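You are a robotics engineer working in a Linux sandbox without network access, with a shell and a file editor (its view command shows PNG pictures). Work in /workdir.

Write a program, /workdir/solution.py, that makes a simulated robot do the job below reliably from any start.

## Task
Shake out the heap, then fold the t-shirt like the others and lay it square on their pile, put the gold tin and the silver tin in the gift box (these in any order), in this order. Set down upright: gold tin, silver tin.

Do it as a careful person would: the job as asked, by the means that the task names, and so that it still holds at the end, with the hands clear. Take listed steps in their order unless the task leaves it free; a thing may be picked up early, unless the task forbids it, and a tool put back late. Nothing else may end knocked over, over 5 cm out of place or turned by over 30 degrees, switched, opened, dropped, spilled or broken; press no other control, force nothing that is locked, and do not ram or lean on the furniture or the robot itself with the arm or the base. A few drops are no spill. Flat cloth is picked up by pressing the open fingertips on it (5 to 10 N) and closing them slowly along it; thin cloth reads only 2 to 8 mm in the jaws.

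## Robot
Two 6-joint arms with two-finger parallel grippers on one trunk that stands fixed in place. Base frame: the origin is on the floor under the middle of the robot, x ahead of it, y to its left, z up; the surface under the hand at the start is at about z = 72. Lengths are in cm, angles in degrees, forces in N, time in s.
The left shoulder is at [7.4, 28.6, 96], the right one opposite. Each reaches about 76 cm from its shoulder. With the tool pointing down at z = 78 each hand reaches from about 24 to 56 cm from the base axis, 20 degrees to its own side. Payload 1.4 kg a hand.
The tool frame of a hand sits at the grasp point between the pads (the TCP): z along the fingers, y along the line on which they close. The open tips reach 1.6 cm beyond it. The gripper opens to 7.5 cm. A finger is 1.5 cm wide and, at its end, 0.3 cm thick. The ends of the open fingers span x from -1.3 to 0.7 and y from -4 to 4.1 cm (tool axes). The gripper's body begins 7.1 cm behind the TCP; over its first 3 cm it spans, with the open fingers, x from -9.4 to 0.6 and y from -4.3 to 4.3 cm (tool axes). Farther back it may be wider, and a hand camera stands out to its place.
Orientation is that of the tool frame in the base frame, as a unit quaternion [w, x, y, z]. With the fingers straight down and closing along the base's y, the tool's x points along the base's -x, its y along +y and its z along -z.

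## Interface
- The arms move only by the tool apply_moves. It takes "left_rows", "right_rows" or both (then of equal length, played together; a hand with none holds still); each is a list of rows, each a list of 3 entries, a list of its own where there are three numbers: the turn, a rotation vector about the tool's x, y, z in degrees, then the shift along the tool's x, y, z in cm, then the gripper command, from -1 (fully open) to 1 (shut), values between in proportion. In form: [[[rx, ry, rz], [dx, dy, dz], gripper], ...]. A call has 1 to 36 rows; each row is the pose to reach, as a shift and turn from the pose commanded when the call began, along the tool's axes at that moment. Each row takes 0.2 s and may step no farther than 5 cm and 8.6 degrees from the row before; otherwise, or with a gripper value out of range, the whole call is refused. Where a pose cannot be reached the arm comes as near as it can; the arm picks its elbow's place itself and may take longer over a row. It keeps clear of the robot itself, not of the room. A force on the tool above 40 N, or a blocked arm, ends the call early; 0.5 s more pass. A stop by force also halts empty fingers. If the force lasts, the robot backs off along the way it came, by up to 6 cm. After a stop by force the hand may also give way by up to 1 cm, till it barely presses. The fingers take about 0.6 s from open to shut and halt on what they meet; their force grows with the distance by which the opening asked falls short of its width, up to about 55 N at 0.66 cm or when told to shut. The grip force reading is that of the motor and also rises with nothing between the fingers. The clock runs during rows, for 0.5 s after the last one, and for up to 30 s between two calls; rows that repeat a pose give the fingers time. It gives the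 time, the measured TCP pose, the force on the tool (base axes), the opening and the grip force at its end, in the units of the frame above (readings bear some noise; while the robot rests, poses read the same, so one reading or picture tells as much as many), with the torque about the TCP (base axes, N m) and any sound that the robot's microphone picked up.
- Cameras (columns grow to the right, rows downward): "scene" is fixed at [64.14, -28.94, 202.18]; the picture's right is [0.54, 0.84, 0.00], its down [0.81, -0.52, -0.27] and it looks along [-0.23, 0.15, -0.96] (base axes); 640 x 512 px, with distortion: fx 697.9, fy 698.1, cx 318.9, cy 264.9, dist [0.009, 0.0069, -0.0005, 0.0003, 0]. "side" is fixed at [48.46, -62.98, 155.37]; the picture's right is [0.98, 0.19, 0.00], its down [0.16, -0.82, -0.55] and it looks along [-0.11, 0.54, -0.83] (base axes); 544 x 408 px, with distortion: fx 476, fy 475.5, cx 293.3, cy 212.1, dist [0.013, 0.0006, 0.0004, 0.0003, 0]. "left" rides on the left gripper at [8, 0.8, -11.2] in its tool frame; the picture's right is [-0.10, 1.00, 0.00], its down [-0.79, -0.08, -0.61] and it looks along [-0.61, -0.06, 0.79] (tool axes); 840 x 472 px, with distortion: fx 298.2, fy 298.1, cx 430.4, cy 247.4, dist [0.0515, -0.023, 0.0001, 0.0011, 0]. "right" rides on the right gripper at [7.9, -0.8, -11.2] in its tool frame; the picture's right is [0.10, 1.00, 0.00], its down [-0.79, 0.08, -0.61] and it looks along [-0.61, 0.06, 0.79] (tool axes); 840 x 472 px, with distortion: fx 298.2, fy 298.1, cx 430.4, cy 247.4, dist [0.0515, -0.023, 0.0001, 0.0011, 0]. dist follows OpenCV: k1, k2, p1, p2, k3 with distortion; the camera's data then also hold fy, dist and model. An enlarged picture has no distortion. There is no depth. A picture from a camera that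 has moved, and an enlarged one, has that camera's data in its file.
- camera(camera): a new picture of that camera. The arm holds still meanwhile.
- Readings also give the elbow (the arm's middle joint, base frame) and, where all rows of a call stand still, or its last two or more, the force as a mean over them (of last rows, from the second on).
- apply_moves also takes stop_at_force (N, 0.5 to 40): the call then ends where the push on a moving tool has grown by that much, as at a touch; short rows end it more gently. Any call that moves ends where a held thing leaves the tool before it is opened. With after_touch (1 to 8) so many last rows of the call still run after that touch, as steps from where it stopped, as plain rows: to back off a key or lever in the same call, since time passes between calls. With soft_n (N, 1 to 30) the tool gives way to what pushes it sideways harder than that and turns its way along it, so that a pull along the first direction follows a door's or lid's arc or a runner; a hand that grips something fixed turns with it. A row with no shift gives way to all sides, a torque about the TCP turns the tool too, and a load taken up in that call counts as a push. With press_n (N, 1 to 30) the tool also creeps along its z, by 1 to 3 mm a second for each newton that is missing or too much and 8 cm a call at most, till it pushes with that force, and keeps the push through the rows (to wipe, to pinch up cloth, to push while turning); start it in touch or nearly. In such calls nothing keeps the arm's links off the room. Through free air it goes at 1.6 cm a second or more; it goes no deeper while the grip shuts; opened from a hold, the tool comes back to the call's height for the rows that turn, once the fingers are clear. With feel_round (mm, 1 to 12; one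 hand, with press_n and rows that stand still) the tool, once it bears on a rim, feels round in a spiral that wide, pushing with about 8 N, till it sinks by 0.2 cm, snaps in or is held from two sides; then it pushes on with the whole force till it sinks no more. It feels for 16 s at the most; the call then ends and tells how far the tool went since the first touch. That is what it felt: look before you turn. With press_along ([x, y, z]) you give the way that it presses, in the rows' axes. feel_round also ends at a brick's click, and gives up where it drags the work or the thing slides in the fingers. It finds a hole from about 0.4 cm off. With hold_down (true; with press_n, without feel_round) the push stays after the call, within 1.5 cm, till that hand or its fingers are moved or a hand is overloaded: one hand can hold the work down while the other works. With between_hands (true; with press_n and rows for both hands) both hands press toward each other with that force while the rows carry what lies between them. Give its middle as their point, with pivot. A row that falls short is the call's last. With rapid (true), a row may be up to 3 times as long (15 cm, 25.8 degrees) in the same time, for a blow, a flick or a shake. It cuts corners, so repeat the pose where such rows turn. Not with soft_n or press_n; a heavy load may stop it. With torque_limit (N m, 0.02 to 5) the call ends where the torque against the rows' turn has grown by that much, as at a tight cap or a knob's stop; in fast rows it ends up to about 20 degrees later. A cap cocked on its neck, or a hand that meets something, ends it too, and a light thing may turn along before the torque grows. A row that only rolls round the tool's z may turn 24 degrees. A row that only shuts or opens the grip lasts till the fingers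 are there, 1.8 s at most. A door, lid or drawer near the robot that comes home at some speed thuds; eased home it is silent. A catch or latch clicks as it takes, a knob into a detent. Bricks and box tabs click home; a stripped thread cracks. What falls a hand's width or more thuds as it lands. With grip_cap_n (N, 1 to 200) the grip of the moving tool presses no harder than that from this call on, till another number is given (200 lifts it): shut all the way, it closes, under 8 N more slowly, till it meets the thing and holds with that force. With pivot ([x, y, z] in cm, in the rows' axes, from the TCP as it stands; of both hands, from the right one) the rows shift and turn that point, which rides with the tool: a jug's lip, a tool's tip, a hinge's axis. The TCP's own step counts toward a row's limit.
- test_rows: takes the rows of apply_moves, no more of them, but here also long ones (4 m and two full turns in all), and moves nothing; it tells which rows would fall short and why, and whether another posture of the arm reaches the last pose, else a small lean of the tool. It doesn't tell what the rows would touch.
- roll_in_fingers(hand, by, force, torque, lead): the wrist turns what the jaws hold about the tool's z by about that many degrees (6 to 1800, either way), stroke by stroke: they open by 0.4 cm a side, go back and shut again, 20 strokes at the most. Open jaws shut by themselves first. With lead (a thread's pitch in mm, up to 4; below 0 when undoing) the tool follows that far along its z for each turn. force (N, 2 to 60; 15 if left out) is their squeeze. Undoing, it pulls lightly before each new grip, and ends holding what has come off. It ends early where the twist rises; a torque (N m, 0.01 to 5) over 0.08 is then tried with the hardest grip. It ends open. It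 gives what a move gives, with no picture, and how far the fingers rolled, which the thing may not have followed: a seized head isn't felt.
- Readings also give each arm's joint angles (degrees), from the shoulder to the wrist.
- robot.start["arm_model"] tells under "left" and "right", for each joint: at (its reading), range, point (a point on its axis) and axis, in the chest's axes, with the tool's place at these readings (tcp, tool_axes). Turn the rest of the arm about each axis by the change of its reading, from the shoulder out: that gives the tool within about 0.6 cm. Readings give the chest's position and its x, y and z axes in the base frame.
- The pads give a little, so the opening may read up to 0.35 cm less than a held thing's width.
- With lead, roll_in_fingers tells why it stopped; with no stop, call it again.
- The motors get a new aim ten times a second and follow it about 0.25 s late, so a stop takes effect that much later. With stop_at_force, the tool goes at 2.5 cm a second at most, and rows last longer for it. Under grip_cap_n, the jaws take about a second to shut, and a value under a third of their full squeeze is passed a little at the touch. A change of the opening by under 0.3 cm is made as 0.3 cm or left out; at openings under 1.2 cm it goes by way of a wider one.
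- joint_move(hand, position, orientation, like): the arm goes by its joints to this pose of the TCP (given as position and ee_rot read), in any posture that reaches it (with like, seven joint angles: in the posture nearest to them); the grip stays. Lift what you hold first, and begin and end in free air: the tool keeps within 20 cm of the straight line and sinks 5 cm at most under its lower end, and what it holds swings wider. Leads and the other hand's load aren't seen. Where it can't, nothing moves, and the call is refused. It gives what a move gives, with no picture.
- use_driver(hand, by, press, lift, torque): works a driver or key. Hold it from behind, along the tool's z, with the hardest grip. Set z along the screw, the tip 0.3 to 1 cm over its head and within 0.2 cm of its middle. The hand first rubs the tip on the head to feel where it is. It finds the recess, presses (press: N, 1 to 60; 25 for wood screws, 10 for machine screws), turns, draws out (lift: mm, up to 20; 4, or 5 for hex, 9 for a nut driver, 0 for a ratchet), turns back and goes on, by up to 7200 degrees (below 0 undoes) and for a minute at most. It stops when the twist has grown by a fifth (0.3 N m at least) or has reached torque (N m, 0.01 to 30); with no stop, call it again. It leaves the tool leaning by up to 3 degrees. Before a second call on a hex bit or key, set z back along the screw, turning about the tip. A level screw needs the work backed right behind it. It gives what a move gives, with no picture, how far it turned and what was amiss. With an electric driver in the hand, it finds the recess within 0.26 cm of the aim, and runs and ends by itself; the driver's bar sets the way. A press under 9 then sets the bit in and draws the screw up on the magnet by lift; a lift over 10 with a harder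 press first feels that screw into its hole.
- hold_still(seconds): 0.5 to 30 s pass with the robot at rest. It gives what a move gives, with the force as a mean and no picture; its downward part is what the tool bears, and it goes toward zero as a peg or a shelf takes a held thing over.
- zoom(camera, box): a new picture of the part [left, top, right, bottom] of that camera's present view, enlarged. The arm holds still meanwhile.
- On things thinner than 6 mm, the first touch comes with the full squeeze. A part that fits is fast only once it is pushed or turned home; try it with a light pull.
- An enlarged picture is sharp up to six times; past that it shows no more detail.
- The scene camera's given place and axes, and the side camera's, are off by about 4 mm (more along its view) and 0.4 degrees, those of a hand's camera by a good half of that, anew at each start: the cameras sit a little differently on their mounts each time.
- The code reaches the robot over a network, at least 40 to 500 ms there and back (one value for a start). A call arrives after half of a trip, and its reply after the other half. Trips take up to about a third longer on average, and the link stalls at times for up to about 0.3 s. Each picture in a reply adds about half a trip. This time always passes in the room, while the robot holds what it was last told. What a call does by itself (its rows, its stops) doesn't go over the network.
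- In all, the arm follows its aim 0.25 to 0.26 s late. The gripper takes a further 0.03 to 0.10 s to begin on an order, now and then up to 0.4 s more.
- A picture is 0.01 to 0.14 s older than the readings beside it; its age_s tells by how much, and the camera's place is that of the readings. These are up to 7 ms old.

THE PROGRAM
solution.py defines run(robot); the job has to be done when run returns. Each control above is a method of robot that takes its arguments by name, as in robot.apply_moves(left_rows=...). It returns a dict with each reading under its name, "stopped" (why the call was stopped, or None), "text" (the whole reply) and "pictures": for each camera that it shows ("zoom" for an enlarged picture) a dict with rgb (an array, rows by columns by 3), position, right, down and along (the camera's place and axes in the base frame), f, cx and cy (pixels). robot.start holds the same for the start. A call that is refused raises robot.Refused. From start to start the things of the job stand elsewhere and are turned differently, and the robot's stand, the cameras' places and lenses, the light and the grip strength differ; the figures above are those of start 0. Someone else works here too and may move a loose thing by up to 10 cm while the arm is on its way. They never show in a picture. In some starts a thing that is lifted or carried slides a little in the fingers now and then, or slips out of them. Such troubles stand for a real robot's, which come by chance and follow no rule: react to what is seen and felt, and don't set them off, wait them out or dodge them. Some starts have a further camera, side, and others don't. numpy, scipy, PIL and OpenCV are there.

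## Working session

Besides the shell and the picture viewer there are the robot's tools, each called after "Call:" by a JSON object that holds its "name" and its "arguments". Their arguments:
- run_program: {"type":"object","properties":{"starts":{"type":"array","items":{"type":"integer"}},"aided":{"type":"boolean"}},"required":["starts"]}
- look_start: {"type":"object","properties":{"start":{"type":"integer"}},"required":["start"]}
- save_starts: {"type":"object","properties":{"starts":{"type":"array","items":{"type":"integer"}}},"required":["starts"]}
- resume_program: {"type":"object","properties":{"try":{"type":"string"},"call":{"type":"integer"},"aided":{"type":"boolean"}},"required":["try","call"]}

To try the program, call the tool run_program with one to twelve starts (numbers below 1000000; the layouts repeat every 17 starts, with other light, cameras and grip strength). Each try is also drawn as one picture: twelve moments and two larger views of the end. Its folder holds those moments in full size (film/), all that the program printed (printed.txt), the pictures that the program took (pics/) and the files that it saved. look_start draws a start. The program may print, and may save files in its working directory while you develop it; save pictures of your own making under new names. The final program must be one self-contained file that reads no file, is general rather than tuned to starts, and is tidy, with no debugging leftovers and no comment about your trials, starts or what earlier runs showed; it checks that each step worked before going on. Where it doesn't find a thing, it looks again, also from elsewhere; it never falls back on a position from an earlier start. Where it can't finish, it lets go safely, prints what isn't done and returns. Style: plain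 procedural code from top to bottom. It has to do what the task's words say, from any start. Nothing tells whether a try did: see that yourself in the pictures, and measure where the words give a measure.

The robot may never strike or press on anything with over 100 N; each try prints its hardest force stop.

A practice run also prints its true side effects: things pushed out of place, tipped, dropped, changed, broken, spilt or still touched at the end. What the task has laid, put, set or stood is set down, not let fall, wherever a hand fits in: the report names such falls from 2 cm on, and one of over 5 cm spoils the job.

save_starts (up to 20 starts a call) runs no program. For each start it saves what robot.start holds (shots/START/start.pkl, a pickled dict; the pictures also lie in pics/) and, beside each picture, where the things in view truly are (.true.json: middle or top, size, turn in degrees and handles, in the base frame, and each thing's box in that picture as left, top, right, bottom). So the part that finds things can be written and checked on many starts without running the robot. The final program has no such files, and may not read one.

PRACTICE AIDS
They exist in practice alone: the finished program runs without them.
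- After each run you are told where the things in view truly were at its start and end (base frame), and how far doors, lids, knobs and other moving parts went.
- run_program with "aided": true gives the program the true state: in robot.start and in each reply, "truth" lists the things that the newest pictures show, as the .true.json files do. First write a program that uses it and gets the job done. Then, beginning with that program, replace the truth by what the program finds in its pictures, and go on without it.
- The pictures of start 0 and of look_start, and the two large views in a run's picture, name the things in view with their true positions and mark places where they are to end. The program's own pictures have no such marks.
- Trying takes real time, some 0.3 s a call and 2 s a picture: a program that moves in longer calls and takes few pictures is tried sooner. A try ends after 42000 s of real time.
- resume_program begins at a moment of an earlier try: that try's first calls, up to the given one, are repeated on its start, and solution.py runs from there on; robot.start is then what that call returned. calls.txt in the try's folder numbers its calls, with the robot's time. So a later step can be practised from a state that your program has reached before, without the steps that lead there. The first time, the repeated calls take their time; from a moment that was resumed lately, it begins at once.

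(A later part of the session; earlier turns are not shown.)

```bash
cd /workdir; cat ev.sh; cat lg.sh; W=200 ./lg.sh 067 141 | head -120
```

```text
#!/bin/bash
# ev.sh RUN starts... : one line of events per start
r=$1; shift
for s in "$@"; do echo -n "== $s: "; awk '/^[0-9]+ /{n=$1} /^(strip|LAID|collar|TROUBLE|swap|HALF|hem [0-9]|PACKET|HELD|ONPILE)/{print n, $0}' runs/${r}_start$s/log.txt | tr -d "',[]" | sed -E 's/([0-9])\.[0-9]+/\1/g; s/held //; s/tip //; s/strip/st/; s/LAID/L/; s/TROUBLE/!!/; s/the //g' | cut -c1-70 | paste -sd'|' | cut -c1-${W:-900}; done
#!/bin/bash
# lg.sh RUN START [from] [to]
awk -v a=${3:-0} -v b=${4:-9999} '/^[0-9]+ /{n=$1} n>=a&&n<=b' runs/$1_start$2/log.txt | sed -E 's/ scene \[\[.*/ scene/; s/<[a-z_<>]+//; s/ t=[0-9]+\/[0-9]+//; s/ (left|right) hand out of reach, approached as far as the arm can: row [0-9]+//; s/\|? ?stops so far.*N//' | grep -v "^    TEXT *$" | cut -c1-${W:-170}
1 park l 26.0,42.0,100.0,31,6,0 e0.0,0.1,0.0 1° F2,0,0 w7.50 | r 22.0,-54.0,100.0,-56,8,0 e0.1,0.3,0.2 0° F-1,2,-1 w7.50
2 locate_tray scene
3 survey scene
4 look_at l 31.8,26.6,108.0,-8,26,0 e-0.3,0.1,-0.4 1° F0,0,-1 w7.50
5 look_at left
6 park l 26.0,42.0,100.0,31,6,0 e0.3,-0.0,0.6 1° F-0,-0,1 w7.50
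7 look_at r 30.5,-54.5,101.0,-45,20,0 e-0.3,-0.0,-0.2 1° F1,-0,-0 w7.50
8 look_at right
margins [192.06]
9 look_at r 40.6,-57.6,101.0,-39,20,0 e0.1,-0.2,0.2 1° F-2,2,-2 w7.50
10 look_at right
margins [152.19]
11 park r 22.0,-54.0,100.0,-56,8,0 e0.0,-0.2,-0.3 0° F1,-1,0 w7.50
12 sight_rim l 35.2,6.5,81.8,11,0,-90 e0.3,-0.4,0.4 1° F0,-1,0 w7.50
13 sight_rim left
14 grip_rim l 34.1,6.0,76.8,8,0,-90 e0.1,0.0,-0.0 1° F-0,0,0 w3.02
15 touch_down l 34.1,6.0,73.9,8,0,-90 e-0.1,0.1,0.0 1° F1,-0,0 w3.02
16 touch_down l 34.1,6.0,73.3,8,0,-90 e-0.1,0.1,0.6 1° F-0,-0,3 w3.02
17 grip_rim l 34.1,6.0,74.8,8,0,-90 e0.3,0.2,-0.8 2° F1,-2,1 w0.29
18 drag_tray l 60.2,25.8,74.6,0,10,-90 e-2.0,-0.5,-0.7 3° F-3,-0,-2 w0.34
19 drag_tray l 60.2,25.8,74.0,0,10,-90 e0.1,0.0,-0.1 3° F-4,-1,-3 w0.34
20 drag_tray l 60.3,25.8,74.0,0,10,-90 e0.9,0.2,0.7 1° F1,-0,-1 w2.02
21 drag_tray l 61.2,26.0,84.6,0,14,-90 e-0.1,0.1,-1.1 2° F-1,0,-1 w2.02
22 park l 26.0,42.0,100.0,31,6,0 e0.8,0.5,1.3 1° F1,0,1 w2.02
23 locate_tray scene
24 look_at l 47.3,27.1,101.0,-4,20,0 e-0.5,-0.2,0.0 1° F-2,0,-0 w7.45
25 look_at left
26 park l 26.0,42.0,100.0,31,6,0 e0.5,-0.0,-0.1 1° F1,1,0 w7.45
tray [[73.2, 24.8], 0.0, 0.8] [61.0, 26.0, 0.0]
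27 see_shirt scene
28 take_heap r 50.2,-30.0,77.5,0,0,0 e0.2,0.1,0.7 0° F-1,0,0 w0.67
29 park l 26.0,42.0,100.0,31,6,0 e-0.1,-0.0,0.1 1° F1,0,1 w7.45
30 carry r 42.0,-10.3,131.0,29,74,0 e0.4,-0.3,-2.1 3° F-1,-0,-2 w0.64
31 shake r 42.0,-10.3,131.0,29,74,0 e0.3,-0.2,-1.2 1° F0,-1,-1 w0.64
32 carry r 42.0,-41.8,77.0,-18,0,0 e-0.2,0.4,0.8 1° F-2,2,0 w0.63
33 see_shirt scene
strip 40.94 held S2:9 tip H0:2
34 let_go r 41.8,-41.4,78.1,-18,0,0 e-0.0,-0.0,-0.2 0° F-1,0,0 w3.02
35 let_go r 41.8,-41.4,87.9,-18,0,0 e-0.2,0.1,-0.8 1° F0,0,-1 w3.02
36 sight r 40.0,-2.4,78.9,39,0,0 e0.4,-0.2,1.6 1° F0,-0,0 w7.50
37 sight right
misfit right [40.0, -2.4] [0.2, 2.2] [0.2, 1.7]
38 pinch r 40.2,-0.7,77.1,39,0,0 e-0.2,-0.5,-0.4 1° F-2,-1,-0 w4.00
39 pinch r 40.2,-0.7,76.4,39,0,0 e-0.2,-0.3,-1.6 2° F-1,-1,-1 w0.08
40 carry r 42.0,4.1,131.0,43,84,0 e0.3,0.5,0.1 2° F1,1,0 w0.07
41 shake r 42.0,4.1,131.0,43,84,0 e0.0,0.3,0.8 1° F-1,-1,-3 w0.07
42 carry r 42.0,-41.8,77.0,-18,0,0 e0.0,0.2,0.6 1° F-2,2,-1 w0.07
43 see_shirt scene
strip 47.6 held H0:9 tip S2:11
44 sight l 44.1,4.3,78.9,-34,0,0 e-0.1,-0.2,1.0 1° F-2,1,1 w7.45
45 sight left
misfit left [44.1, 4.3] [-0.8, -0.2] [-0.6, -0.2]
46 pinch l 43.6,4.1,77.1,-34,0,0 e0.1,0.0,-0.1 1° F2,-1,0 w3.96
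47 pinch l 43.6,4.1,76.4,-34,0,0 e-0.6,0.1,-1.8 1° F1,-1,-0 w0.31
48 carry l 46.5,11.2,123.0,-25,60,13 e0.6,-0.5,-0.3 2° F-1,0,-2 w0.29 | r 46.5,-32.7,123.0,-4,56,16 e0.3,0.1,-0.5 1° F2,0,2 w0.07
49 carry l 46.5,13.2,123.0,-23,60,11 e-0.3,-0.4,0.9 1° F1,-2,1 w0.29 | r 46.5,-34.7,123.0,-7,56,19 e-0.2,0.9,0.2 2° F1,1,1 w0.07
50 carry l 46.5,14.8,123.0,-21,60,9 e-0.3,-0.8,-0.4 4° F1,-4,2 w0.31 | r 46.5,-36.3,123.0,-9,56,21 e-0.1,0.9,0.3 4° F-0,4,1 w0.07
spread 49.38 8.2
51 shake l 46.5,14.8,123.0,-21,60,9 e-0.5,-0.7,0.5 4° F0,-3,-2 w0.29 | r 46.5,-36.3,123.0,-9,56,21 e0.2,0.8,0.3 4° F-0,3,-1 w0.07
52 carry l 30.8,13.4,82.0,-34,-0,22 e0.7,0.3,0.5 4° F-0,-2,-0 w0.29 | r 30.8,-34.9,82.0,-11,-0,23 e-0.1,-0.4,0.1 2° F0,2,1 w0.07
53 see_shirt scene
54 see_shirt side
LAID 48.38 ['S2:12', 'H0:10']
hem? 3.4 True False
hem? 33.35 False True
hem? 36.68 False True
55 lower l 35.8,11.4,76.0,-32,0,20 e-0.8,0.7,-0.2 2° F-2,1,0 w0.29 | r 35.8,-32.9,76.0,-6,0,18 e-0.6,-1.1,-0.2 1° F-0,0,-0 w0.07
56 reaches test_rows
take left S3:2
57 let_go l 35.1,12.2,76.1,-32,0,20 e0.2,0.2,-0.3 1° F-1,0,1 w3.00
58 let_go l 35.3,12.3,85.8,-32,0,20 e-0.2,0.1,-0.8 2° F0,1,-1 w3.00
59 sight l 52.5,-7.1,78.6,-39,34,0 e0.8,-0.1,1.9 1° F0,0,1 w7.50
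60 sight left
misfit left [53.2, -7.6] [0.2, -0.2] [0.1, -0.1]
61 pinch l 52.6,-7.2,76.8,-39,34,0 e0.0,0.1,-0.1 1° F0,-0,0 w3.02
62 pinch l 52.6,-7.2,76.1,-39,34,0 e-0.1,0.0,-1.8 1° F2,-1,-0 w0.32
63 carry l 46.5,5.2,123.0,-31,64,19 e-0.2,-0.2,-0.4 1° F-0,0,-2 w0.32 | r 46.5,-26.8,123.0,5,56,7 e0.3,-0.2,-0.3 0° F-1,-0,-2 w0.07
64 carry l 46.5,7.5,123.0,-29,62,17 e-0.4,0.2,1.2 1° F-1,-0,-1 w0.32 | r 46.5,-29.0,123.0,1,56,11 e0.0,0.3,-0.0 1° F-1,0,-1 w0.07
65 carry l 46.5,9.7,123.0,-27,62,15 e0.4,-0.3,-1.1 2° F2,-2,1 w0.32 | r 46.5,-31.2,123.0,-2,56,14 e0.1,0.0,-0.3 1° F0,1,1 w0.07
66 carry l 46.5,11.8,123.0,-24,60,12 e-0.5,-0.5,1.1 2° F-1,-1,-3 w0.32 | r 46.5,-33.3,123.0,-5,56,17 e-0.2,0.7,0.3 2° F-1,2,-2 w0.07
67 carry l 46.5,13.4,123.0,-22,60,10 e0.3,-1.0,-0.7 4° F-1,-4,-1 w0.32 | r 46.5,-34.9,123.0,-7,56,19 e-0.2,1.0,0.2 4° F0,4,1 w0.07
spread 46.31 7.9
68 shake l 46.5,13.4,123.0,-22,60,10 e0.4,-0.6,0.0 4° F-1,-3,-2 w0.32 | r 46.5,-34.9,123.0,-7,56,19 e-0.3,1.2,0.5 5° F-1,4,-2 w0.06
69 carry l 30.8,11.9,82.0,-36,-0,24 e0.8,-0.3,0.6 5° F1,-3,1 w0.32 | r 30.8,-33.4,82.0,-8,-0,20 e0.6,-0.7,0.0 4° F2,4,-0 w0.06
TROUBLE the shirt slipped out
70 take_far_corners l 42.0,7.2,76.0,-32,0,0 e-1.0,1.0,-0.9 2° F-3,-1,1 w0.32
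71 let_go l 41.0,8.2,75.4,-32,0,0 e-0.1,1.1,-0.1 4° F-1,0,-0 w3.02
72 let_go l 40.9,9.3,85.3,-32,0,0 e-0.1,-0.2,-1.3 6° F-0,1,-1 w3.02
73 park l 26.0,42.0,100.0,31,6,0 e-0.1,-0.1,0.3 0° F-0,-1,-0 w3.02 | r 22.0,-54.0,100.0,-56,8,0 e-0.3,-0.2,-0.3 1° F0,1,-2 w0.03
74 see_shirt scene
75 look_at r 31.3,-36.0,106.0,-13,20,0 e-9.6,-18.2,-6.3 44° F-1,1,-1 w0.00
    TEXT stopped in row 1 (right hand): the held thing left the tool; the commanded pose is now the measured one stopped in row 1 (right hand): the held thing left the tool; the commanded pose is now 
76 look_at right
77 park r 22.0,-54.0,100.0,-56,8,0 e-0.2,0.1,-0.2 0° F-2,1,-2 w7.50
78 look_at l 29.6,18.8,106.0,-25,20,0 e-0.5,0.4,-0.4 1° F-0,0,-1 w7.49
79 look_at left
80 park l 26.0,42.0,100.0,31,6,0 e-0.1,-0.5,0.2 1° F1,-0,1 w7.49
81 sight r 46.0,-88.3,77.8,-56,72,0 e0.3,-0.4,2.0 1° F-3,1,4 w7.50
82 sight right
TROUBLE the shirt is not where it was seen
83 park l 26.0,42.0,100.0,31,6,0 e0.3,-0.1,0.1 1° F0,-1,-0 w7.49 | r 22.0,-54.0,100.0,-56,8,0 e0.1,-0.2,-2.1 0° F0,-0,0 w7.50
84 see_shirt scene
85 look_at r 31.3,-36.0,106.0,-13,20,0 e-0.2,0.3,-0.3 1° F1,1,0 w7.50
86 look_at right
87 park r 22.0,-54.0,100.0,-56,8,0 e-0.1,0.4,0.5 1° F-1,1,-0 w7.50
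88 sight r 54.3,-84.0,77.6,-48,80,0 e1.9,-2.0,12.7 14° F-8,7,18 w7.50
89 sight r 54.3,-84.0,77.6,-48,80,0 e1.1,-1.9,11.2 14° F-9,7,31 w7.50
TROUBLE a move was cut short
90 park l 26.0,42.0,100.0,31,6,0 e0.2,0.1,0.1 1° F-0,-2,0 w7.49 | r 22.0,-54.0,100.0,-56,8,0 e6.3,-5.1,-7.0 17° F-0,-0,-1 w7.50
    TEXT  (row 11: joint 4 at its end (1 is at the shoulder); short by 1.0 cm and 2.0 degrees)
91 park l 26.0,42.0,100.0,31,6,0 e0.2,0.1,-0.1 0° F2,-0,0 w7.49 | r 22.0,-54.0,100.0,-56,8,0 e-0.2,0.8,1.4 3° F0,-1,1 w7.50
92 see_shirt scene
93 sight r 34.0,-62.0,78.9,-49,0,0 e-0.6,-0.1,1.1 1° F-1,0,2 w7.50
94 sight right
misfit right [34.0, -62.0] [1.8, 4.5] [1.3, 3.4]
95 pinch r 35.3,-58.6,77.1,-49,0,0 e-0.6,-2.3,2.5 3° F-3,-6,19 w3.98
96 pinch r 35.3,-58.6,76.4,-49,0,0 e-0.9,-2.0,3.8 6° F-1,-1,5 w4.00
    TEXT stopped in row 7 (right hand): the force on the tool passed its limit at 41 N (the readings are from after the stopped in row 7 (right hand): the force on the tool passed its limit at 41 N (t
97 let_go r 34.4,-60.6,80.5,-49,0,0 e0.2,0.1,-0.3 6° F0,-0,6 w3.00
98 let_go r 34.7,-60.5,90.2,-49,0,0 e-0.2,1.1,-2.0 5° F-1,0,-0 w3.01
```

```bash
cd /workdir; ls runs/067_start141 | head -30; ls runs/067_start141/pics | head -40; W=200 ./lg.sh 067 141 98 200 | head -70
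```

```text
calls.txt
d_005_survey.pkl
d_027_shirt.pkl
d_033_shirt.pkl
d_043_shirt.pkl
d_054_shirt.pkl
d_080_shirt.pkl
d_087_shirt.pkl
d_092_shirt.pkl
d_112_shirt.pkl
d_132_shirt.pkl
d_152_shirt.pkl
d_172_shirt.pkl
film
film.png
log.txt
pics
printed.txt
solution.py
v_005_survey.png
v_027_shirt.png
v_033_shirt.png
v_043_shirt.png
v_054_shirt.png
v_080_shirt.png
v_087_shirt.png
v_092_shirt.png
v_112_shirt.png
v_132_shirt.png
v_152_shirt.png
000_left.json
000_left.png
000_right.json
000_right.png
000_scene.json
000_scene.png
000_side.json
000_side.png
002_scene.json
002_scene.png
003_scene.json
003_scene.png
005_left.json
005_left.png
009_right.json
009_right.png
011_right.json
011_right.png
015_left.json
015_left.png
028_scene.json
028_scene.png
030_left.json
030_left.png
032_scene.json
032_scene.png
040_scene.json
040_scene.png
045_right.json
045_right.png
053_scene.json
053_scene.png
055_left.json
055_left.png
065_scene.json
065_scene.png
066_side.json
066_side.png
073_left.json
073_left.png
98 let_go r 34.7,-60.5,90.2,-49,0,0 e-0.2,1.1,-2.0 5° F-1,0,-0 w3.01
99 sight r 33.9,-59.4,78.9,-46,0,0 e0.7,-0.2,1.5 2° F1,-1,-0 w7.46
100 sight right
misfit right [33.9, -59.4] [2.2, 4.5] [1.7, 3.4]
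101 pinch r 35.6,-56.0,77.1,-46,0,0 e-0.5,-2.8,2.6 5° F-3,-6,15 w3.99
102 pinch r 35.6,-56.0,76.4,-46,0,0 e-0.8,-2.5,3.9 8° F-0,-1,7 w4.03
    TEXT stopped in row 7 (right hand): the force on the tool passed its limit at 42 N (the readings are from after the stopped in row 7 (right hand): the force on the tool passed its limit at 42 N (t
103 let_go r 34.9,-58.5,80.5,-46,0,0 e0.3,0.1,-0.2 8° F-0,0,6 w3.02
104 let_go r 35.1,-58.4,90.3,-46,0,0 e-0.0,1.5,-1.8 7° F-1,-0,0 w3.02
105 sight r 35.2,-56.6,78.9,-42,0,0 e0.5,-0.5,1.6 2° F0,0,1 w7.48
106 sight right
misfit right [35.2, -56.6] [1.0, 2.5] [0.8, 1.9]
107 pinch r 35.9,-54.7,77.1,-42,0,0 e-0.3,-2.2,2.5 5° F-2,-6,18 w4.00
108 pinch r 35.9,-54.7,76.4,-42,0,0 e-0.7,-1.9,3.8 6° F-0,-1,7 w4.02
    TEXT stopped in row 7 (right hand): the force on the tool passed its limit at 43 N (the readings are from after the stopped in row 7 (right hand): the force on the tool passed its limit at 43 N (t
109 let_go r 35.2,-56.6,80.5,-42,0,0 e0.2,0.1,-0.3 6° F-1,-0,6 w3.01
110 let_go r 35.4,-56.5,90.1,-42,0,0 e-0.2,1.2,-2.0 6° F-1,-0,-1 w3.02
TROUBLE the fingers did not catch the cloth
111 park l 26.0,42.0,100.0,31,6,0 e0.2,0.1,-0.1 0° F-0,0,1 w7.49 | r 22.0,-54.0,100.0,-56,8,0 e0.4,-0.2,0.6 1° F0,-1,2 w3.02
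112 see_shirt scene
113 sight r 33.5,-62.3,78.9,-50,0,0 e0.1,-0.6,1.3 2° F-0,-0,3 w7.49
114 sight right
misfit right [33.5, -62.3] [-0.5, 4.0] [-0.4, 3.0]
115 pinch r 33.1,-59.3,77.1,-50,0,0 e1.5,-2.5,2.6 9° F-0,-5,13 w4.00
116 pinch r 33.1,-59.3,76.4,-50,0,0 e1.5,-2.5,3.7 13° F-1,-1,7 w4.03
    TEXT stopped in row 8 (right hand): the force on the tool passed its limit at 42 N (the readings are from after the stopped in row 8 (right hand): the force on the tool passed its limit at 42 N (t
117 let_go r 34.5,-61.7,80.4,-50,0,0 e0.1,-0.1,-0.1 13° F0,0,3 w3.04
118 let_go r 34.6,-61.9,90.3,-50,0,0 e-1.9,2.3,-2.6 11° F1,0,-1 w3.02
119 sight r 33.7,-59.7,78.9,-47,0,0 e0.2,-0.7,1.7 2° F-1,0,1 w7.50
120 sight right
misfit right [33.7, -59.7] [0.5, 2.0] [0.4, 1.5]
121 pinch r 34.1,-58.2,77.1,-47,0,0 e0.4,-1.7,2.5 5° F0,-3,13 w4.00
122 pinch r 34.1,-58.2,76.4,-47,0,0 e-0.1,-1.3,3.7 6° F-0,0,5 w4.00
    TEXT stopped in row 7 (right hand): the force on the tool passed its limit at 44 N (the readings are from after the stopped in row 7 (right hand): the force on the tool passed its limit at 44 N (t
123 let_go r 34.0,-59.5,80.4,-47,0,0 e0.1,-0.0,-0.3 6° F0,1,4 w3.00
124 let_go r 34.1,-59.5,90.1,-47,0,0 e-0.6,0.9,-2.0 5° F0,0,-1 w3.00
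125 sight r 34.8,-56.9,78.9,-43,0,0 e0.4,-0.4,1.4 2° F-0,-0,0 w7.50
126 sight right
misfit right [34.8, -56.9] [2.0, 2.2] [1.5, 1.7]
127 pinch r 36.3,-55.2,77.1,-43,0,0 e-0.7,-1.8,2.5 4° F-4,-3,16 w3.99
128 pinch r 36.3,-55.2,76.4,-43,0,0 e-1.1,-1.6,3.7 5° F0,-1,8 w4.02
    TEXT stopped in row 8 (right hand): the force on the tool passed its limit at 42 N (the readings are from after the stopped in row 8 (right hand): the force on the tool passed its limit at 42 N (t
129 let_go r 35.2,-56.8,80.4,-43,0,0 e0.2,0.1,-0.3 5° F-1,0,6 w3.01
130 let_go r 35.4,-56.7,90.1,-43,0,0 e0.1,0.6,-2.0 5° F-1,1,-1 w3.02
TROUBLE the fingers did not catch the cloth
131 park l 26.0,42.0,100.0,31,6,0 e0.2,0.1,-0.0 0° F1,0,0 w7.49 | r 22.0,-54.0,100.0,-56,8,0 e0.4,0.0,0.6 1° F1,-0,-0 w3.02
132 see_shirt scene
133 sight r 33.5,-62.2,78.9,-50,0,0 e0.2,-0.4,1.4 3° F0,-0,1 w7.49
134 sight right
misfit right [33.5, -62.2] [0.2, 3.5] [0.2, 2.6]
135 pinch r 33.7,-59.6,77.1,-50,0,0 e0.9,-2.2,2.6 7° F-1,-4,14 w4.00
136 pinch r 33.7,-59.6,76.4,-50,0,0 e0.9,-2.2,3.7 10° F1,-1,6 w4.02
    TEXT stopped in row 7 (right hand): the force on the tool passed its limit at 42 N (the readings are from after the stopped in row 7 (right hand): the force on the tool passed its limit at 42 N (t
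137 let_go r 34.6,-61.8,80.4,-50,0,0 e0.1,-0.0,-0.2 10° F0,-1,3 w3.02
138 let_go r 34.6,-61.8,90.2,-50,0,0 e-1.4,1.7,-2.3 8° F-0,0,-1 w3.02
139 sight r 33.8,-59.6,78.9,-47,0,0 e0.1,-0.7,1.6 2° F-1,1,1 w7.46
140 sight right
misfit right [33.8, -59.6] [0.2, 2.5] [0.2, 1.9]
141 pinch r 34.0,-57.7,77.1,-47,0,0 e0.5,-1.9,2.5 5° F-1,-5,15 w4.00
142 pinch r 34.0,-57.7,76.4,-47,0,0 e0.1,-1.6,3.7 6° F-0,-1,7 w4.00
    TEXT stopped in row 7 (right hand): the force on the tool passed its limit at 42 N (the readings are from after the stopped in row 7 (right hand): the force on the tool passed its limit at 42 N (t
143 let_go r 34.1,-59.3,80.4,-47,0,0 e0.1,-0.0,-0.3 7° F-0,0,3 w3.00
144 let_go r 34.1,-59.4,90.1,-47,0,0 e-0.7,1.2,-2.1 6° F-0,0,-0 w3.00
145 sight r 34.8,-56.9,78.9,-43,0,0 e0.4,-0.5,1.5 2° F-0,0,1 w7.48
146 sight right
misfit right [34.8, -56.9] [1.8, 2.2] [1.3, 1.7]
147 pinch r 36.1,-55.2,77.1,-43,0,0 e-0.6,-2.0,2.5 4° F-3,-4,16 w3.98
148 pinch r 36.1,-55.2,76.4,-43,0,0 e-1.1,-1.7,3.8 6° F0,-1,6 w4.00
    TEXT stopped in row 7 (right hand): the force on the tool passed its limit at 43 N (the readings are from after the stopped in row 7 (right hand): the force on the tool passed its limit at 43 N (t
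149 let_go r 35.0,-56.8,80.5,-43,0,0 e0.2,0.1,-0.4 5° F-1,-1,7 w3.01
```

```bash
cd /workdir; cat src/f_main.py; cat src/d_cloth.py
```

```text
# ------------------------------------------------------------------- the job

def fold_shirt(robot):
    if abs(place['slant']) > 15:
        raise Failed('the table does not lie in front of both arms')
    place['pile'] = locate_pile(robot)
    park(robot, 'right')
    clear_table(robot)
    take_heap(robot)
    for tries_left in range(7, -1, -1):
        try:
            fold_on_table(robot)
            middle, beyond, skew = measure_packet(robot)
            fetch_board(robot, middle)
            lay_on_pile(robot, beyond, skew)
            return
        except Failed as trouble:
            log('TROUBLE', str(trouble))
            if not tries_left:
                raise
        if distance(place['pile'][0], place.get('pile home', place['pile'])[0]) > 5:
            set_down(robot)
            if place.get('on the pile'):
                take_off_pile(robot)
            put_board_back(robot)


def put_tray_back(robot):
    if 'tray home' in place:
        slide_tray(robot, place['tray home'], 2.5)


def attempt(robot, what, step, *arguments):
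    try:
        step(robot, *arguments)
        return True
    except (Failed, robot.Refused) as trouble:
        print('Not done: %s; %s.' % (what, trouble))
        log('TROUBLE', what, str(trouble))
        set_down(robot)
        return False


def run(robot):
    reading.update(robot.start)
    for hand in HANDS:
        take_measured_pose(hand)
    if not attempt(robot, 'anything of the job', survey):
        return
    attempt(robot, 'folding the shirt onto the pile', fold_shirt)
    attempt(robot, "putting the pile's board back", put_board_back)
    attempt(robot, 'putting the tray back', put_tray_back)
    for kind in ('gold', 'silver'):
        attempt(robot, 'putting the %s tin in the gift box' % kind, put_tin_in_box, kind)


# ----------------------------------------------------------- seeing the shirt

CLOTH = TABLE + 0.5
SHIRT_WIDTH = 34.6
WORD = 13.7  # the length of the word that is printed on the chest


def displacement(view, close, spot, span):
    """How far from its place on the map a hand's close view shows the cloth within about this span of the spot."""
    near, reach = np.round(spot * PIXELS) / PIXELS, 3.5 + span / 3.5
    seen, mapped = sample(close, near + grid(3 * span)), sample(view, near + grid(3 * span + reach))
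    weight = np.exp(-distance(grid(3 * span), (0, 0)) / span) * known(seen)
    cost = sum(cv2.matchTemplate(np.float32(known(mapped) & (teal(mapped) == cloth)),
                                 np.float32(weight * (teal(seen) != cloth)), cv2.TM_CCORR) for cloth in (True, False))
    return -grid(reach).reshape(-1, 2)[np.argmin(cost + 0.5 * distance(grid(reach), (0, 0)) ** 2)]


def see_shirt(robot, level=CLOTH):
    """A map of the table and the shirt's patch on it; free hands look at what the fixed cameras don't show."""
    zone = (MAP_X > place['edge'] - 1) & (depth_in(MAP, *place['pile'][:2], BOARD_SIZE) < -1)
    view = overview(robot, level, (abs(MAP_X - 52) < 14) & (abs(MAP_Y - place['middle']) < 22))
    for hand in ('right', 'left', None):
        found = patches(morph(cloth_colour(view) | badge(view), cv2.MORPH_CLOSE, 0.5) & zone, 60)
        unseen = MAP[morph(found[0], cv2.MORPH_DILATE, 0.25) & ~known(view)] if found else None
        if not hand or found and (len(unseen) < 13 * PIXELS or any(map(holds, HANDS))):
            break
        if not holds(hand):
            spot = unseen.mean(0) if found else (48, 25 * SIDE[hand] - 15)
            more = top_view(look_at(robot, hand, spot, 34), level)
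            if found:
                more = sample(more, MAP + displacement(view, more, spot, 10.5))
            view = np.where(np.isnan(view), more, view)
            park(robot, hand)
    if not found:
        raise Failed('the shirt was not found')
    dump('shirt', view, found[:1])
    return view, found[0]


def tip_of(shirt, direction, hand=None):
    """The outermost point of the cloth in this direction, of those that the hand reaches."""
    points = MAP[shirt & place['free']]
    if not len(points):
        raise Failed('no part of the shirt lies free')
    beyond = np.maximum(distance(points, (6, 30 * SIDE[hand])) - 64, 0) if hand else 0
    return points[np.argmax(points @ unit(direction) - 3 * beyond)]


def hem_corners(view, shirt):
    """The corners of a straight, square-ended far edge as long as the hem, or None."""
    bare = known(view) & ~shirt
    for turn in (0, 20, -20):
        corners = {hand: tip_of(shirt, turn + 35 * SIDE[hand]) for hand in HANDS}
        left, right = corners.values()
        angle = heading(left - right) - 90
        line = np.linspace(left, right, 30)[3:-3]
        straight = not (sample(bare, line - 2.5 * unit(angle)) | sample(shirt, line + 3.5 * unit(angle))).any()
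        square = all(not sample(shirt, tip + turned((-8, 4 * SIDE[hand]), angle))
                     and not sample(bare, tip + turned((-9, -4 * SIDE[hand]), angle)) for hand, tip in corners.items())
        log('hem?', distance(left, right), straight, square)
        plain = not chest_is_up(view, shirt & (MAP_X > line[:, 0].mean() - 16))
        if 27 < distance(left, right) < 39 and abs(angle) < 30 and line[:, 0].mean() > 46 and straight and square and plain:
            return corners
    return None


def collar_of_open_shirt(view, shirt):
    """Where the collar is if the shirt lies open, stretched away from the hands, and the area that is amiss."""
    def flaws(collar):
        down, across = collar[0] - MAP_X, abs(MAP_Y - collar[1])
        body = (across < SHIRT_WIDTH / 2 - 2.5) & (down > np.maximum(2.5, across - 5)) & (down < 26)
        around = ((across > 29) | (down < 0.45 * across - 5)) & (down < 19)
        return ((body & pale(view, 0.55) & ~shirt).sum() + (around & shirt).sum()) / PIXELS ** 2

    top = tip_of(shirt, 0)[0]
    collar = min((np.array([top, place['middle'] + aside]) for aside in (0, 1.5, -1.5, 3, -3)), key=flaws)
    log('collar', collar, flaws(collar))
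    return collar, flaws(collar) if max(54, place['edge'] + 23) < top < 67 else math.inf


def collar_near(view, guess, downward):
    """The middle of the collar, from the dark seam that runs round its front."""
    shade = np.where(teal(view), np.log(view[..., 1] + 0.05), np.nan).astype(np.float32)
    spots = guess + grid(5)

    def seam(angle):
        inner, middle, outer = (sample(shade, spots + turned(unit(angle) * (radius - 0.7, radius), downward))
                                for radius in (4.6, 5.2, 5.8))
        return cv2.dilate(np.clip(np.nan_to_num(np.minimum(inner, outer) - middle), 0, 0.1), np.ones((3, 3)))

    score = np.mean([seam(angle) for angle in range(-80, 81, 8)], 0) * np.exp(-distance(spots, guess) ** 2 / 150)
    return spots[score == score.max()][0]


def lettering(view, shirt, rough):
    """The middle of what shows of the word on the chest, the direction toward the collar and the word's length."""
    inside = morph(shirt, cv2.MORPH_ERODE, 0.75) & known(view) & ~morph(badge(view), cv2.MORPH_DILATE, 1)
    plain = view[inside & teal(view), 0]
    found = plain.size and patches(morph(inside & (view[..., 0] > np.median(plain) + 0.2), cv2.MORPH_CLOSE, 1), 8)
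    if not found:
        return np.zeros(2), rough, 0
    points = MAP[found[0]]
    upward = rough + wrap(heading(np.linalg.svd(points - points.mean(0), full_matrices=False)[2][1]) - rough, 180)
    local = turned(points, -upward)
    log('word', np.ptp(local, axis=0), upward, rough)
    return turned((np.median(local[:, 0]), (local[:, 1].min() + local[:, 1].max()) / 2), upward), upward, np.ptp(local[:, 1])


def chest_of(view, shirt, rough):
    chest, upward, length = lettering(view, shirt, rough)
    if abs(length - WORD) > 2.5 or abs(upward - rough) > 25:
        raise Failed('the chest does not lie flat')
    return chest, upward


def chest_is_up(view, shirt):
    warm = (view[..., 0] > 1.15 * view[..., 2]) & (view[..., 0] > 0.35)
    return (warm & morph(shirt, cv2.MORPH_ERODE, 1)).sum() > PIXELS ** 2


def creases(view, chest, upward):
    """The area of the dark creases round the word on the chest."""
    light = view[teal(view) & (depth_in(MAP, chest, upward, (13, 13)) > 0), 1]
    return (light < 0.78 * np.median(np.append(light, 1))).sum() / PIXELS ** 2


def straight_edge(shirt, rough):
    """The middle, outward direction and length of the straight edge that faces about this way."""
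    border = MAP[shirt & ~morph(shirt, cv2.MORPH_ERODE, 0.25)]
    border = border[sample(shirt, border - 2 * unit(rough)) & ~sample(shirt, border + 1.5 * unit(rough))]
    heights = [border @ unit(angle) for angle in rough + np.arange(-24, 25, 2)]
    points = border[max((abs(h - level) < 0.8 for h in heights for level in h[::4]), key=np.sum)]
    along = np.linalg.svd(points - points.mean(0), full_matrices=False)[2][0]
    low, high = np.percentile((points - points.mean(0)) @ along, (1, 99))
    return points.mean(0) + along * (low + high) / 2, rough + wrap(heading(along) + 90 - rough, 180), high - low


def end_of(shirt, start, direction):
    """Where the cloth ends on the way from a point on it."""
    line = start + np.arange(0, 45, 0.125)[:, None] * unit(direction)
    return line[np.argmin(sample(shirt, line))]


# ---------------------------------------------------------- handling the shirt

sighted = {}  # each hand's last close view and the place in it that the hand was aimed at
misfit = {}  # from the map to each hand's own readings, as last measured


def holds(hand):
    return aimed[hand][OPENING] == 0 and gap(hand) > 0.06


def fingertips(pose):
    return pose[:2] + 1.6 * rotation(pose)[:2, 2]


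def carry(robot, *legs, **options):
    go(robot, *legs, **options)
    if not all(holds(hand) for hand in HANDS if hand in legs[-1]):
        raise Failed('the shirt slipped out')


def on_table(hand, spot, yaw=None, tilt=0):
    """The pose with both fingertips on the table round the spot."""
    bearing = outward(hand, spot) if yaw is None else yaw
    return tips_on(at(hand, (*spot, TABLE + 2), bearing, tilt), TABLE)


def sight(robot, view, poses, level=CLOTH):
    """Looks from close above the poses; gives them with the errors of the hands' readings taken out.

    Those errors are mostly turns of the wrist, which move the fingertips less than the camera's view.
    """
    go(robot, *({hand: shifted(pose, (0, 0, up), 7.5) for hand, pose in poses.items()} for up in (10, 5)))
    for hand, pose in poses.items():
        close = top_view(snap(robot, hand), level)
        if not teal(close).any():
            raise Failed('the shirt is not where it was seen')
        off = displacement(view, close, fingertips(pose), 3.5)
        sighted[hand] = close, fingertips(pose) + off
        misfit[hand] = turned(turned(off, -pose[BEARING]) * (0.75 - 0.007 * pose[TILT], 0.75), pose[BEARING])
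        log('misfit', hand, fingertips(pose), off, misfit[hand])
    return {hand: shifted(pose, (*misfit[hand], 0)) for hand, pose in poses.items()}


def pinch(robot, poses, width, force=6, pinned=(0, 0), least=0):
    """Presses the open fingertips on the cloth and closes them along it; False if they catch too little or too much.

    The finger that lies in the pinned direction stays where it is while the other one closes.
    """
    def jaws(opening, press, up=0):
        by = (*np.multiply(pinned, (width - opening) / 2), up)
        return {hand: pressing(hand, shifted(pose, by, opening), press) for hand, pose in poses.items()}

    move(robot, {**jaws(width, 0, 3.2), 'rows': 2})
    move(robot, jaws(width, 0), jaws(width, force - 1), {**jaws(width, force - 0.5), 'rows': 2},
         {**jaws(0, force + 1), 'rows': round(3 + width)}, {**jaws(0, force - 1), 'rows': 3}, jaws(0, 0, 2.5), step=1.3)
    missed = [hand for hand in poses if not (holds(hand) and least < gap(hand) < 1.3 + width / 4)]
    if missed:
        let_go(robot, *missed)
    return not missed


def take_tip(robot, view, shirt, hand, tip, width=3.0, yaw=None):
    """Pinches the cloth just inside the tip, and farther in after a miss."""
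    for reach in (4, 9, 14):
        spot = MAP[shirt & (distance(MAP, tip) < reach)].mean(0)
        if pinch(robot, sight(robot, view, {hand: on_table(hand, spot, yaw)}), width):
            return
    raise Failed('the fingers did not catch the cloth')


def abreast(centre, z, width, angle=0, jaws=12):
    """The hands side by side across the angle, turned toward each other by jaws."""
    return {hand: facing(hand, (*(centre + SIDE[hand] * width / 2 * unit(angle + 90)), z), angle - SIDE[hand] * jaws)
            for hand in HANDS}


def apart():
    return float(np.linalg.norm(position('left') - position('right')))


def set_down(robot):
    """Lays what the hands hold of the shirt on the free part of the table, and parks them."""
    if all(map(holds, HANDS)):
        move(robot, {'left': here('left', opening=4), 'rows': 2}, {'left': here('left', (0, 6, 6), 4)})
    park(robot, *(hand for hand in HANDS if not holds(hand)))
    for hand in filter(holds, HANDS):
        spot = (47, place.get('middle', -30) + 10)
        for _ in range(3):
            if move(robot, lifted(8, hand), {hand: at(hand, (spot[0], position(hand)[1], 132))},
                    {hand: at(hand, (*spot, 125))}, {hand: at(hand, (*spot, TABLE + 7))}):
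                break
        let_go(robot, hand)
        park(robot, hand)
        place['on the pile'] = False


def shake(robot, *hands):
    play(robot, {hand: [shifted(aimed[hand], (0, 0, -10)), aimed[hand]] * 2 for hand in hands}, rapid=True)


# ------------------------------------------------------------- shaking it out

def take_heap(robot):
    _, heap = see_shirt(robot)
    depth = cv2.distanceTransform(np.uint8(heap), cv2.DIST_L2, 3)
    top = at('right', (*MAP[depth == depth.max()][0], TABLE + 5.5), opening=4)
    move(robot, {'right': shifted(top, (0, 0, 12))}, {'right': top, 'rows': 4}, {'right': shifted(top, opening=0)})


def draw_out(robot):
    """The right hand shakes the shirt and trails it over the table, which leaves a corner at the far end."""
    x, start = max(42, place['edge'] + 13), min(place['middle'] + 20, 10)
    carry(robot, lifted(12, 'right'), {'right': at('right', (x, (start + position('right')[1]) / 2, 131))})
    shake(robot, 'right')
    carry(robot, {'right': at('right', (x, start, 126))}, {'right': at('right', (x, start - 51, TABLE + 5))})
    return see_shirt(robot)


def lower(robot, width):
    """Brings the hands down on the table, with the cloth between them slack."""
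    near = max(place['edge'] + 7, 31)
    go(robot, abreast((near - 1, place['middle']), 80, width - 3), abreast((near, place['middle']), 76, width - 4))


def take_far_corners(robot):
    """Ends with two corners that lie far apart in the hands."""
    if all(map(holds, HANDS)):
        lower(robot, max(apart(), 32))
    elif holds('left'):
        x = max(42, place['edge'] + 13)
        go(robot, lifted(8, 'left'), {'left': at('left', (x, place['middle'], 125))},
           {'left': at('left', (x, place['middle'] + 18, TABLE + 4))})
    if holds('left'):
        let_go(robot, 'left')
    park(robot, *(hand for hand in HANDS if not holds(hand)))
    if not holds('right'):
        view, shirt = see_shirt(robot)
        take_tip(robot, view, shirt, 'right', tip_of(shirt, -70, 'right'), 4)
    for wanted in (52, 42, 0):
        view, shirt = draw_out(robot)
        tip = tip_of(shirt, 90)
        hand = 'left' if distance(tip, position('right')) > wanted + 2 else 'right'
        log('strip', distance(tip, position('right')), 'held', which(position('right')), 'tip', which(tip))
        if hand == 'right':
            let_go(robot, 'right')
        take_tip(robot, view, shirt, hand, tip, 4)
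        if hand == 'left':
            return


def held_high(width):
    return abreast((46.5, place['middle']), 123, width)


def pull_taut(robot):
    carry(robot, lifted(8, *HANDS), held_high(max(apart() - 2, 32)))
    while reading['right_ft_force'][1] - reading['left_ft_force'][1] < 7 and apart() < 53:
        carry(robot, held_high(apart() + 4.5))
    log('spread', apart(), reading['right_ft_force'][1] - reading['left_ft_force'][1])
    return apart() - 1


def spread(robot, width, far, drop):
    """Both hands shake the hanging shirt and lay it on the table from far away toward the robot."""
    shake(robot, *HANDS)
    carry(robot, abreast((far, place['middle']), TABLE + drop, width), {'rows': 2},
          abreast((far - 33, place['middle']), TABLE + drop - 31, width), step=4)
    view = see_shirt(robot)
    log('LAID', width, [which(position(hand)) for hand in HANDS])
    return view


def swap_hands(robot):
    """Turns the shirt round: both sleeves are laid to the left and each is taken by the other hand."""
    near = np.array([max(place['edge'] + 5, 32), min(place['middle'] + 22, 10)])
    far = np.array([56, near[1] - 9])
    carry(robot, lifted(8, *HANDS), abreast((46, place['middle']), 121, 28),
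          *({'left': at('left', (near[0], y, z), tilt=32), 'right': at('right', (far[0], y - 9, z))}
            for y, z in ((-18, 116), (near[1] - 19, 93), (near[1], 76))))
    let_go(robot, *HANDS)
    park(robot, *HANDS)
    for hand, spot, way, yaw in (('right', near, 113, 0), ('left', far, 45, None)):
        view, shirt = see_shirt(robot)
        tip = tip_of(shirt & (distance(MAP, spot) < distance(MAP[shirt], spot).min() + 8), way)
        log('swap', which(tip))
        take_tip(robot, view, shirt, hand, tip, yaw=yaw)
        if hand == 'right':
            carry(robot, lifted(6, 'right'), {'right': facing('right', (near[0] + 1, far[1] - 21, 82), 0)})


def take_instead(robot, view, shirt, tips):
    for hand, tip in tips.items():
        log('take', hand, which(tip))
        let_go(robot, hand)
        take_tip(robot, view, shirt, hand, tip)


def hand_for_tip(robot, shirt, width, last):
    """The hand that takes the farthest tip: the nearer one, or in turns; of cloth that lies square, the one across."""
    tip = tip_of(shirt, 0)
    nearer = min(HANDS, key=lambda hand: distance(tip, position(hand)))
    breadth = (shirt & (MAP_X == tip[0] - 12)).sum() / PIXELS
    square = breadth > width * (0.62 + 0.018 * abs(tip[1] - place['middle']))
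    hand = OTHER[nearer] if square else OTHER[last] if last else nearer
    return hand if reaches(robot, hand, on_table(hand, tip - (4, SIDE[hand]))) else OTHER[hand]


def take_hem(robot):
    """The hands take the farthest tip till they hold the sleeves, which lays the hem out straight."""
    hand = None
    for _ in range(6):
        width = pull_taut(robot)
        if width < SHIRT_WIDTH + (2.5 if hand else 0):
            return
        view, shirt = spread(robot, width, np.clip(place['edge'] + 35, 61, 67), 41)
        corners = hem_corners(view, shirt)
        lower(robot, width)
        if corners:
            take_instead(robot, view, shirt, corners)
            return
        hand = hand_for_tip(robot, shirt, width, hand)
        take_instead(robot, view, shirt, {hand: tip_of(shirt, 0, hand)})
    raise Failed('the hem was not found')


def open_out(robot):
    """Ends with the shirt on its chest and the hem's corners in the hands; gives the collar's place."""
    take_far_corners(robot)
    take_hem(robot)
    again = False
    for _ in range(6):
        carry(robot, lifted(8, *HANDS), held_high(SHIRT_WIDTH - 2))
        view, shirt = spread(robot, SHIRT_WIDTH - 2, np.clip(place['edge'] + 28, 58, 61), 49)
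        collar, flaws = collar_of_open_shirt(view, shirt)
        face_up = chest_is_up(view, shirt)
        if flaws < 12 and not face_up:
            return collar
        again = flaws < 30 and not face_up and not again
        if again:
            continue
        corners = flaws > 30 and hem_corners(view, shirt)
        sleeves = shirt & (MAP_X > tip_of(shirt, 0)[0] - 15)
        lower(robot, SHIRT_WIDTH)
        take_instead(robot, view, shirt, corners or {hand: tip_of(sleeves, 65 * SIDE[hand], hand) for hand in HANDS})
        if not corners:
            if face_up and flaws < 60:
                swap_hands(robot)
            take_hem(robot)
    raise Failed('the shirt did not open out')


# -------------------------------------------------------------------- folding

def fold_in_half(robot, collar):
    """Lays the hem short of the collar, then as much farther as it takes to make the shirt as long as the others."""
    def hem(short, z, slack):
        return abreast(collar - (short, 0), z, SHIRT_WIDTH - slack, jaws=0)

    carry(robot, hem(22, 93, 0.6), step=3)
    carry(robot, hem(7, 83, 0.6), hem(4, 77, 1.5), step=3)
    _, shirt = see_shirt(robot)
    length = MAP_X[shirt & (abs(MAP_Y - collar[1]) < 6)].max(initial=0) - straight_edge(shirt, 180)[0][0]
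    farther = np.clip(2 * (length - PILE_SIZE[0] + 3.1), 0, 7.5)
    log('hem', length, farther)
    carry(robot, hem(4 - farther, 76.5, 2), step=2)
    carry(robot, hem(4 - farther, 75, 2.6))
    let_go(robot, *HANDS)
    park(robot, *HANDS)


def see_half_fold(robot, rough):
    view, shirt = see_shirt(robot)
    middle, angle, length = straight_edge(shirt, rough)
    depths = [distance(end_of(shirt, start, angle + 180), start) + 2
              for start in middle + turned([(-2, -10), (-2, 0), (-2, 10)], angle)]
    log('HALF', middle, angle, length, depths)
    if length < 27 or min(depths) < 19 or max(depths) > 27.5:
        raise Failed('the fold across the shirt is crooked')
    return view, shirt, middle, angle


def turn_over(robot):
    """Lifts the halved shirt by its fold and draws it over the table's edge, which lays it smooth with the chest up."""
    view, shirt, middle, angle = see_half_fold(robot, 180)
    ends = {hand: end_of(shirt, middle + turned((-3, -15.3 * SIDE[hand]), angle), angle) for hand in HANDS}
    if not pinch(robot, sight(robot, view, {hand: on_table(hand, ends[hand], -90 * SIDE[hand]) for hand in HANDS}), 4):
        raise Failed('the fingers did not catch the fold')
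    width = np.clip(apart() + 3.7, 31.5, 34.5)
    edge, y = place['edge'], place['middle'] + 2
    brink, fold = max(edge - 8, 16), np.array([max(56.5, edge + 24.5), y + 2.5])
    low = np.interp(edge - brink, (3, 7), (93.5, 90))

    def hands(centre, z, angle=0, slack=0):
        return abreast(centre, z, width - slack, angle, 90)

    carry(robot, hands((42, y - 2), 90, slack=2), hands((38, y), 101), step=3.5)
    move(robot, hands((brink, y), 101), hands((brink, y), low), step=3.5)
    carry(robot, hands((edge + 5, y), low - 2), hands((edge / 2 + 27, y), low - 7, 4), hands((49, y + 0.5), 78.5, 12),
          hands(fold - 2 * unit(20), 74.5, 20, 1), hands(fold, 74.2, 20, 2), hands(fold - 1.5 * unit(20), 74.2, 20, 3),
          step=2.5)
    let_go(robot, *HANDS)
    park(robot, *HANDS)


# Where the hands hold the shirt's side, from the fold across it; cloth beyond the left hand would hang in a pleat.
GRIP = {'left': 1.6, 'right': 18.0}
ASLANT = -105  # the collar's direction while the folded shirt waits on the table
held_at = {}  # each hand's place along and across the side that they hold, from its middle


def take_side_line(robot):
    """Takes both ends of the line along which the shirt's left side is to be folded under."""
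    view, shirt, _, angle = see_half_fold(robot, 20)
    chest, _ = chest_of(view, shirt, angle + 180)
    foot = end_of(shirt, chest + (PILE_SIZE[1] / 2 + 0.1) * unit(angle + 90), angle)
    spots = {hand: foot - (GRIP[hand] + 0.7) * unit(angle) for hand in HANDS}
    log('side line', foot, chest)
    pose = min((on_table('left', spots['left'], angle - turn) for turn in (0, 8, 16)), key=lambda pose: max(pose[TILT], 30))
    pose = sight(robot, view, {'left': pose})['left']
    if any(pinch(robot, {'left': shifted(pose, (*-deeper * unit(angle), 0))}, 7, 8, least=least)
           for deeper, least in ((0, 0.45), (1.2, 0.15))):
        carry(robot, {'left': tips_on(at('left', (*fingertips(here('left')), TABLE + 4), -65, 32, 55), TABLE + 1.5)})
        pose = sight(robot, view, {'right': on_table('right', spots['right'], angle, 25)})['right']
        close, spot = sighted['right']
        to_collar = collar_near(close, spot + turned((-3, -11.5), angle), angle) - spot
        log('to collar', turned(to_collar, -angle))
        pose[:2] += np.clip(math.hypot(*to_collar) - 11, -1, 3.5) * unit(heading(to_collar))
        pinch(robot, {'right': pose}, 7, 8, least=0.15)
    if not all(map(holds, HANDS)):
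        raise Failed('the fingers did not catch the side')
    for hand in HANDS:
        held_at[hand] = np.array([GRIP[hand] + 0.7 - PILE_SIZE[0] / 2 - 0.5 * SIDE[hand], 0])


def side_line(target, out, up):
    """The hands along a line that runs with the target's length, so far out from its middle and above it."""
    centre, direction, level = target
    alike = abs(yaw_of('left') - yaw_of('right')) < 90
    poses = {}
    for hand in HANDS:
        spot = centre + turned(held_at[hand] + (0, out), direction)
        ahead = outward(hand, spot)
        if hand == 'left':
            lean = (np.interp(level + up, (TABLE + 4, PILE_TOP + 2), (19, 32 if alike else 38)),
                    min(ahead, -35 if alike else -55))
        else:
            lean = (27 if alike else 20, ahead + np.interp(up, (12, 32), (50, 15)))
        yaw = yaw_of(hand) + wrap(direction - yaw_of(hand), 180)
        poses[hand] = tips_on(facing(hand, (*spot, level + up + 1), yaw, *lean), level + up)
    return poses


def fold_sides(robot, target, out, high):
    """Lays the hanging shirt away from the robot and then back over itself, so that both sides end up under the chest.

    The hands turn round so far out and so high; the higher, the wider the shirt stays.
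    """
    touch = out - 14.2 + 0.36 * high
    carry(robot, side_line(target, touch - 11, 32), {'rows': 2}, step=4)
    for way in (((touch, 24.5), (out - 0.5, high + 1), (out, high)), ((out + 7 - high / 2, 11.5), (3.5, 5.3), (-5.4, 3.5))):
        carry(robot, *(side_line(target, *where) for where in way), step=2.5)


def leave_folded(robot, target):
    """The hands ease their pull, and the fingers open on their way out, which smooths the cloth that they held."""
    def moved(hand, along, out, up, opening=None):
        return here(hand, (*turned((SIDE[hand] * along, out), target[1]), up), opening)

    carry(robot, side_line(target, -5.4, 2.2))
    pull = np.subtract(reading['left_ft_force'], reading['right_ft_force'])[:2] @ unit(target[1]) / 2
    move(robot, {hand: moved(hand, np.clip(0.5 * pull - 1, 0, 3), 0, 0) for hand in HANDS}, step=2)
    move(robot, {**{hand: moved(hand, 0, -5.2, 0.5, 5) for hand in HANDS}, 'rows': 4})
    move(robot, {hand: moved(hand, 0, 2, 6) for hand in HANDS}, step=2)
    park(robot, *HANDS)


def see_packet(robot):
    """The map, the folded shirt's patch on it, and the place and direction of the word on its chest."""
    view, shirt = see_shirt(robot, TABLE + 1.5)
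    chest, upward, length = lettering(view, shirt, ASLANT)
    chest = chest + (WORD - length) / 2 * unit(upward + 90)
    if length < 9.5 or creases(view, chest, upward) > 7:
        raise Failed('the folded shirt is not smooth')
    return view, shirt, chest, upward


def measure_packet(robot):
    """The folded shirt's middle, how far that lies beyond the word, and how far the word is turned against its edges."""
    view, shirt, chest, upward = see_packet(robot)
    skew = sum(np.clip(upward + side - straight_edge(shirt, upward + side)[1], -8, 8) for side in (180, -90)) / 3
    local = turned(MAP[shirt] - chest, skew - upward)
    low, high = local.min(0), local.max(0)
    log('PACKET', chest, upward - skew, 'print', upward, 'along', low[0], high[0], 'near', low[1], 'far', high[1],
        'fill', 100 * len(local) / PIXELS ** 2 / (high - low).prod(), 'crease', creases(view, chest, upward))
    if abs(high[0] - low[0] - PILE_SIZE[0]) > 2.6 or abs(low[1] + PILE_SIZE[1] / 2) > 2.2:
        raise Failed('the folded shirt is not square')
    return MAP[shirt].mean(0), (low[0] + high[0]) / 2, skew


def fold_on_table(robot):
    """Folds the shirt between the other things and the place to which the pile is brought."""
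    fold_in_half(robot, open_out(robot))
    turn_over(robot)
    target = np.array([max(place['edge'] + 14, 44), np.clip(place['limit'] - 18.5, -5.5, 2)]), ASLANT, TABLE
    try:
        take_side_line(robot)
        carry(robot, lifted(8, *HANDS), side_line((target[0], ASLANT - 15, TABLE), 0, 27), step=3)
        fold_sides(robot, target, 17, 21)
    except Failed:
        set_down(robot)
        raise
    leave_folded(robot, target)
```

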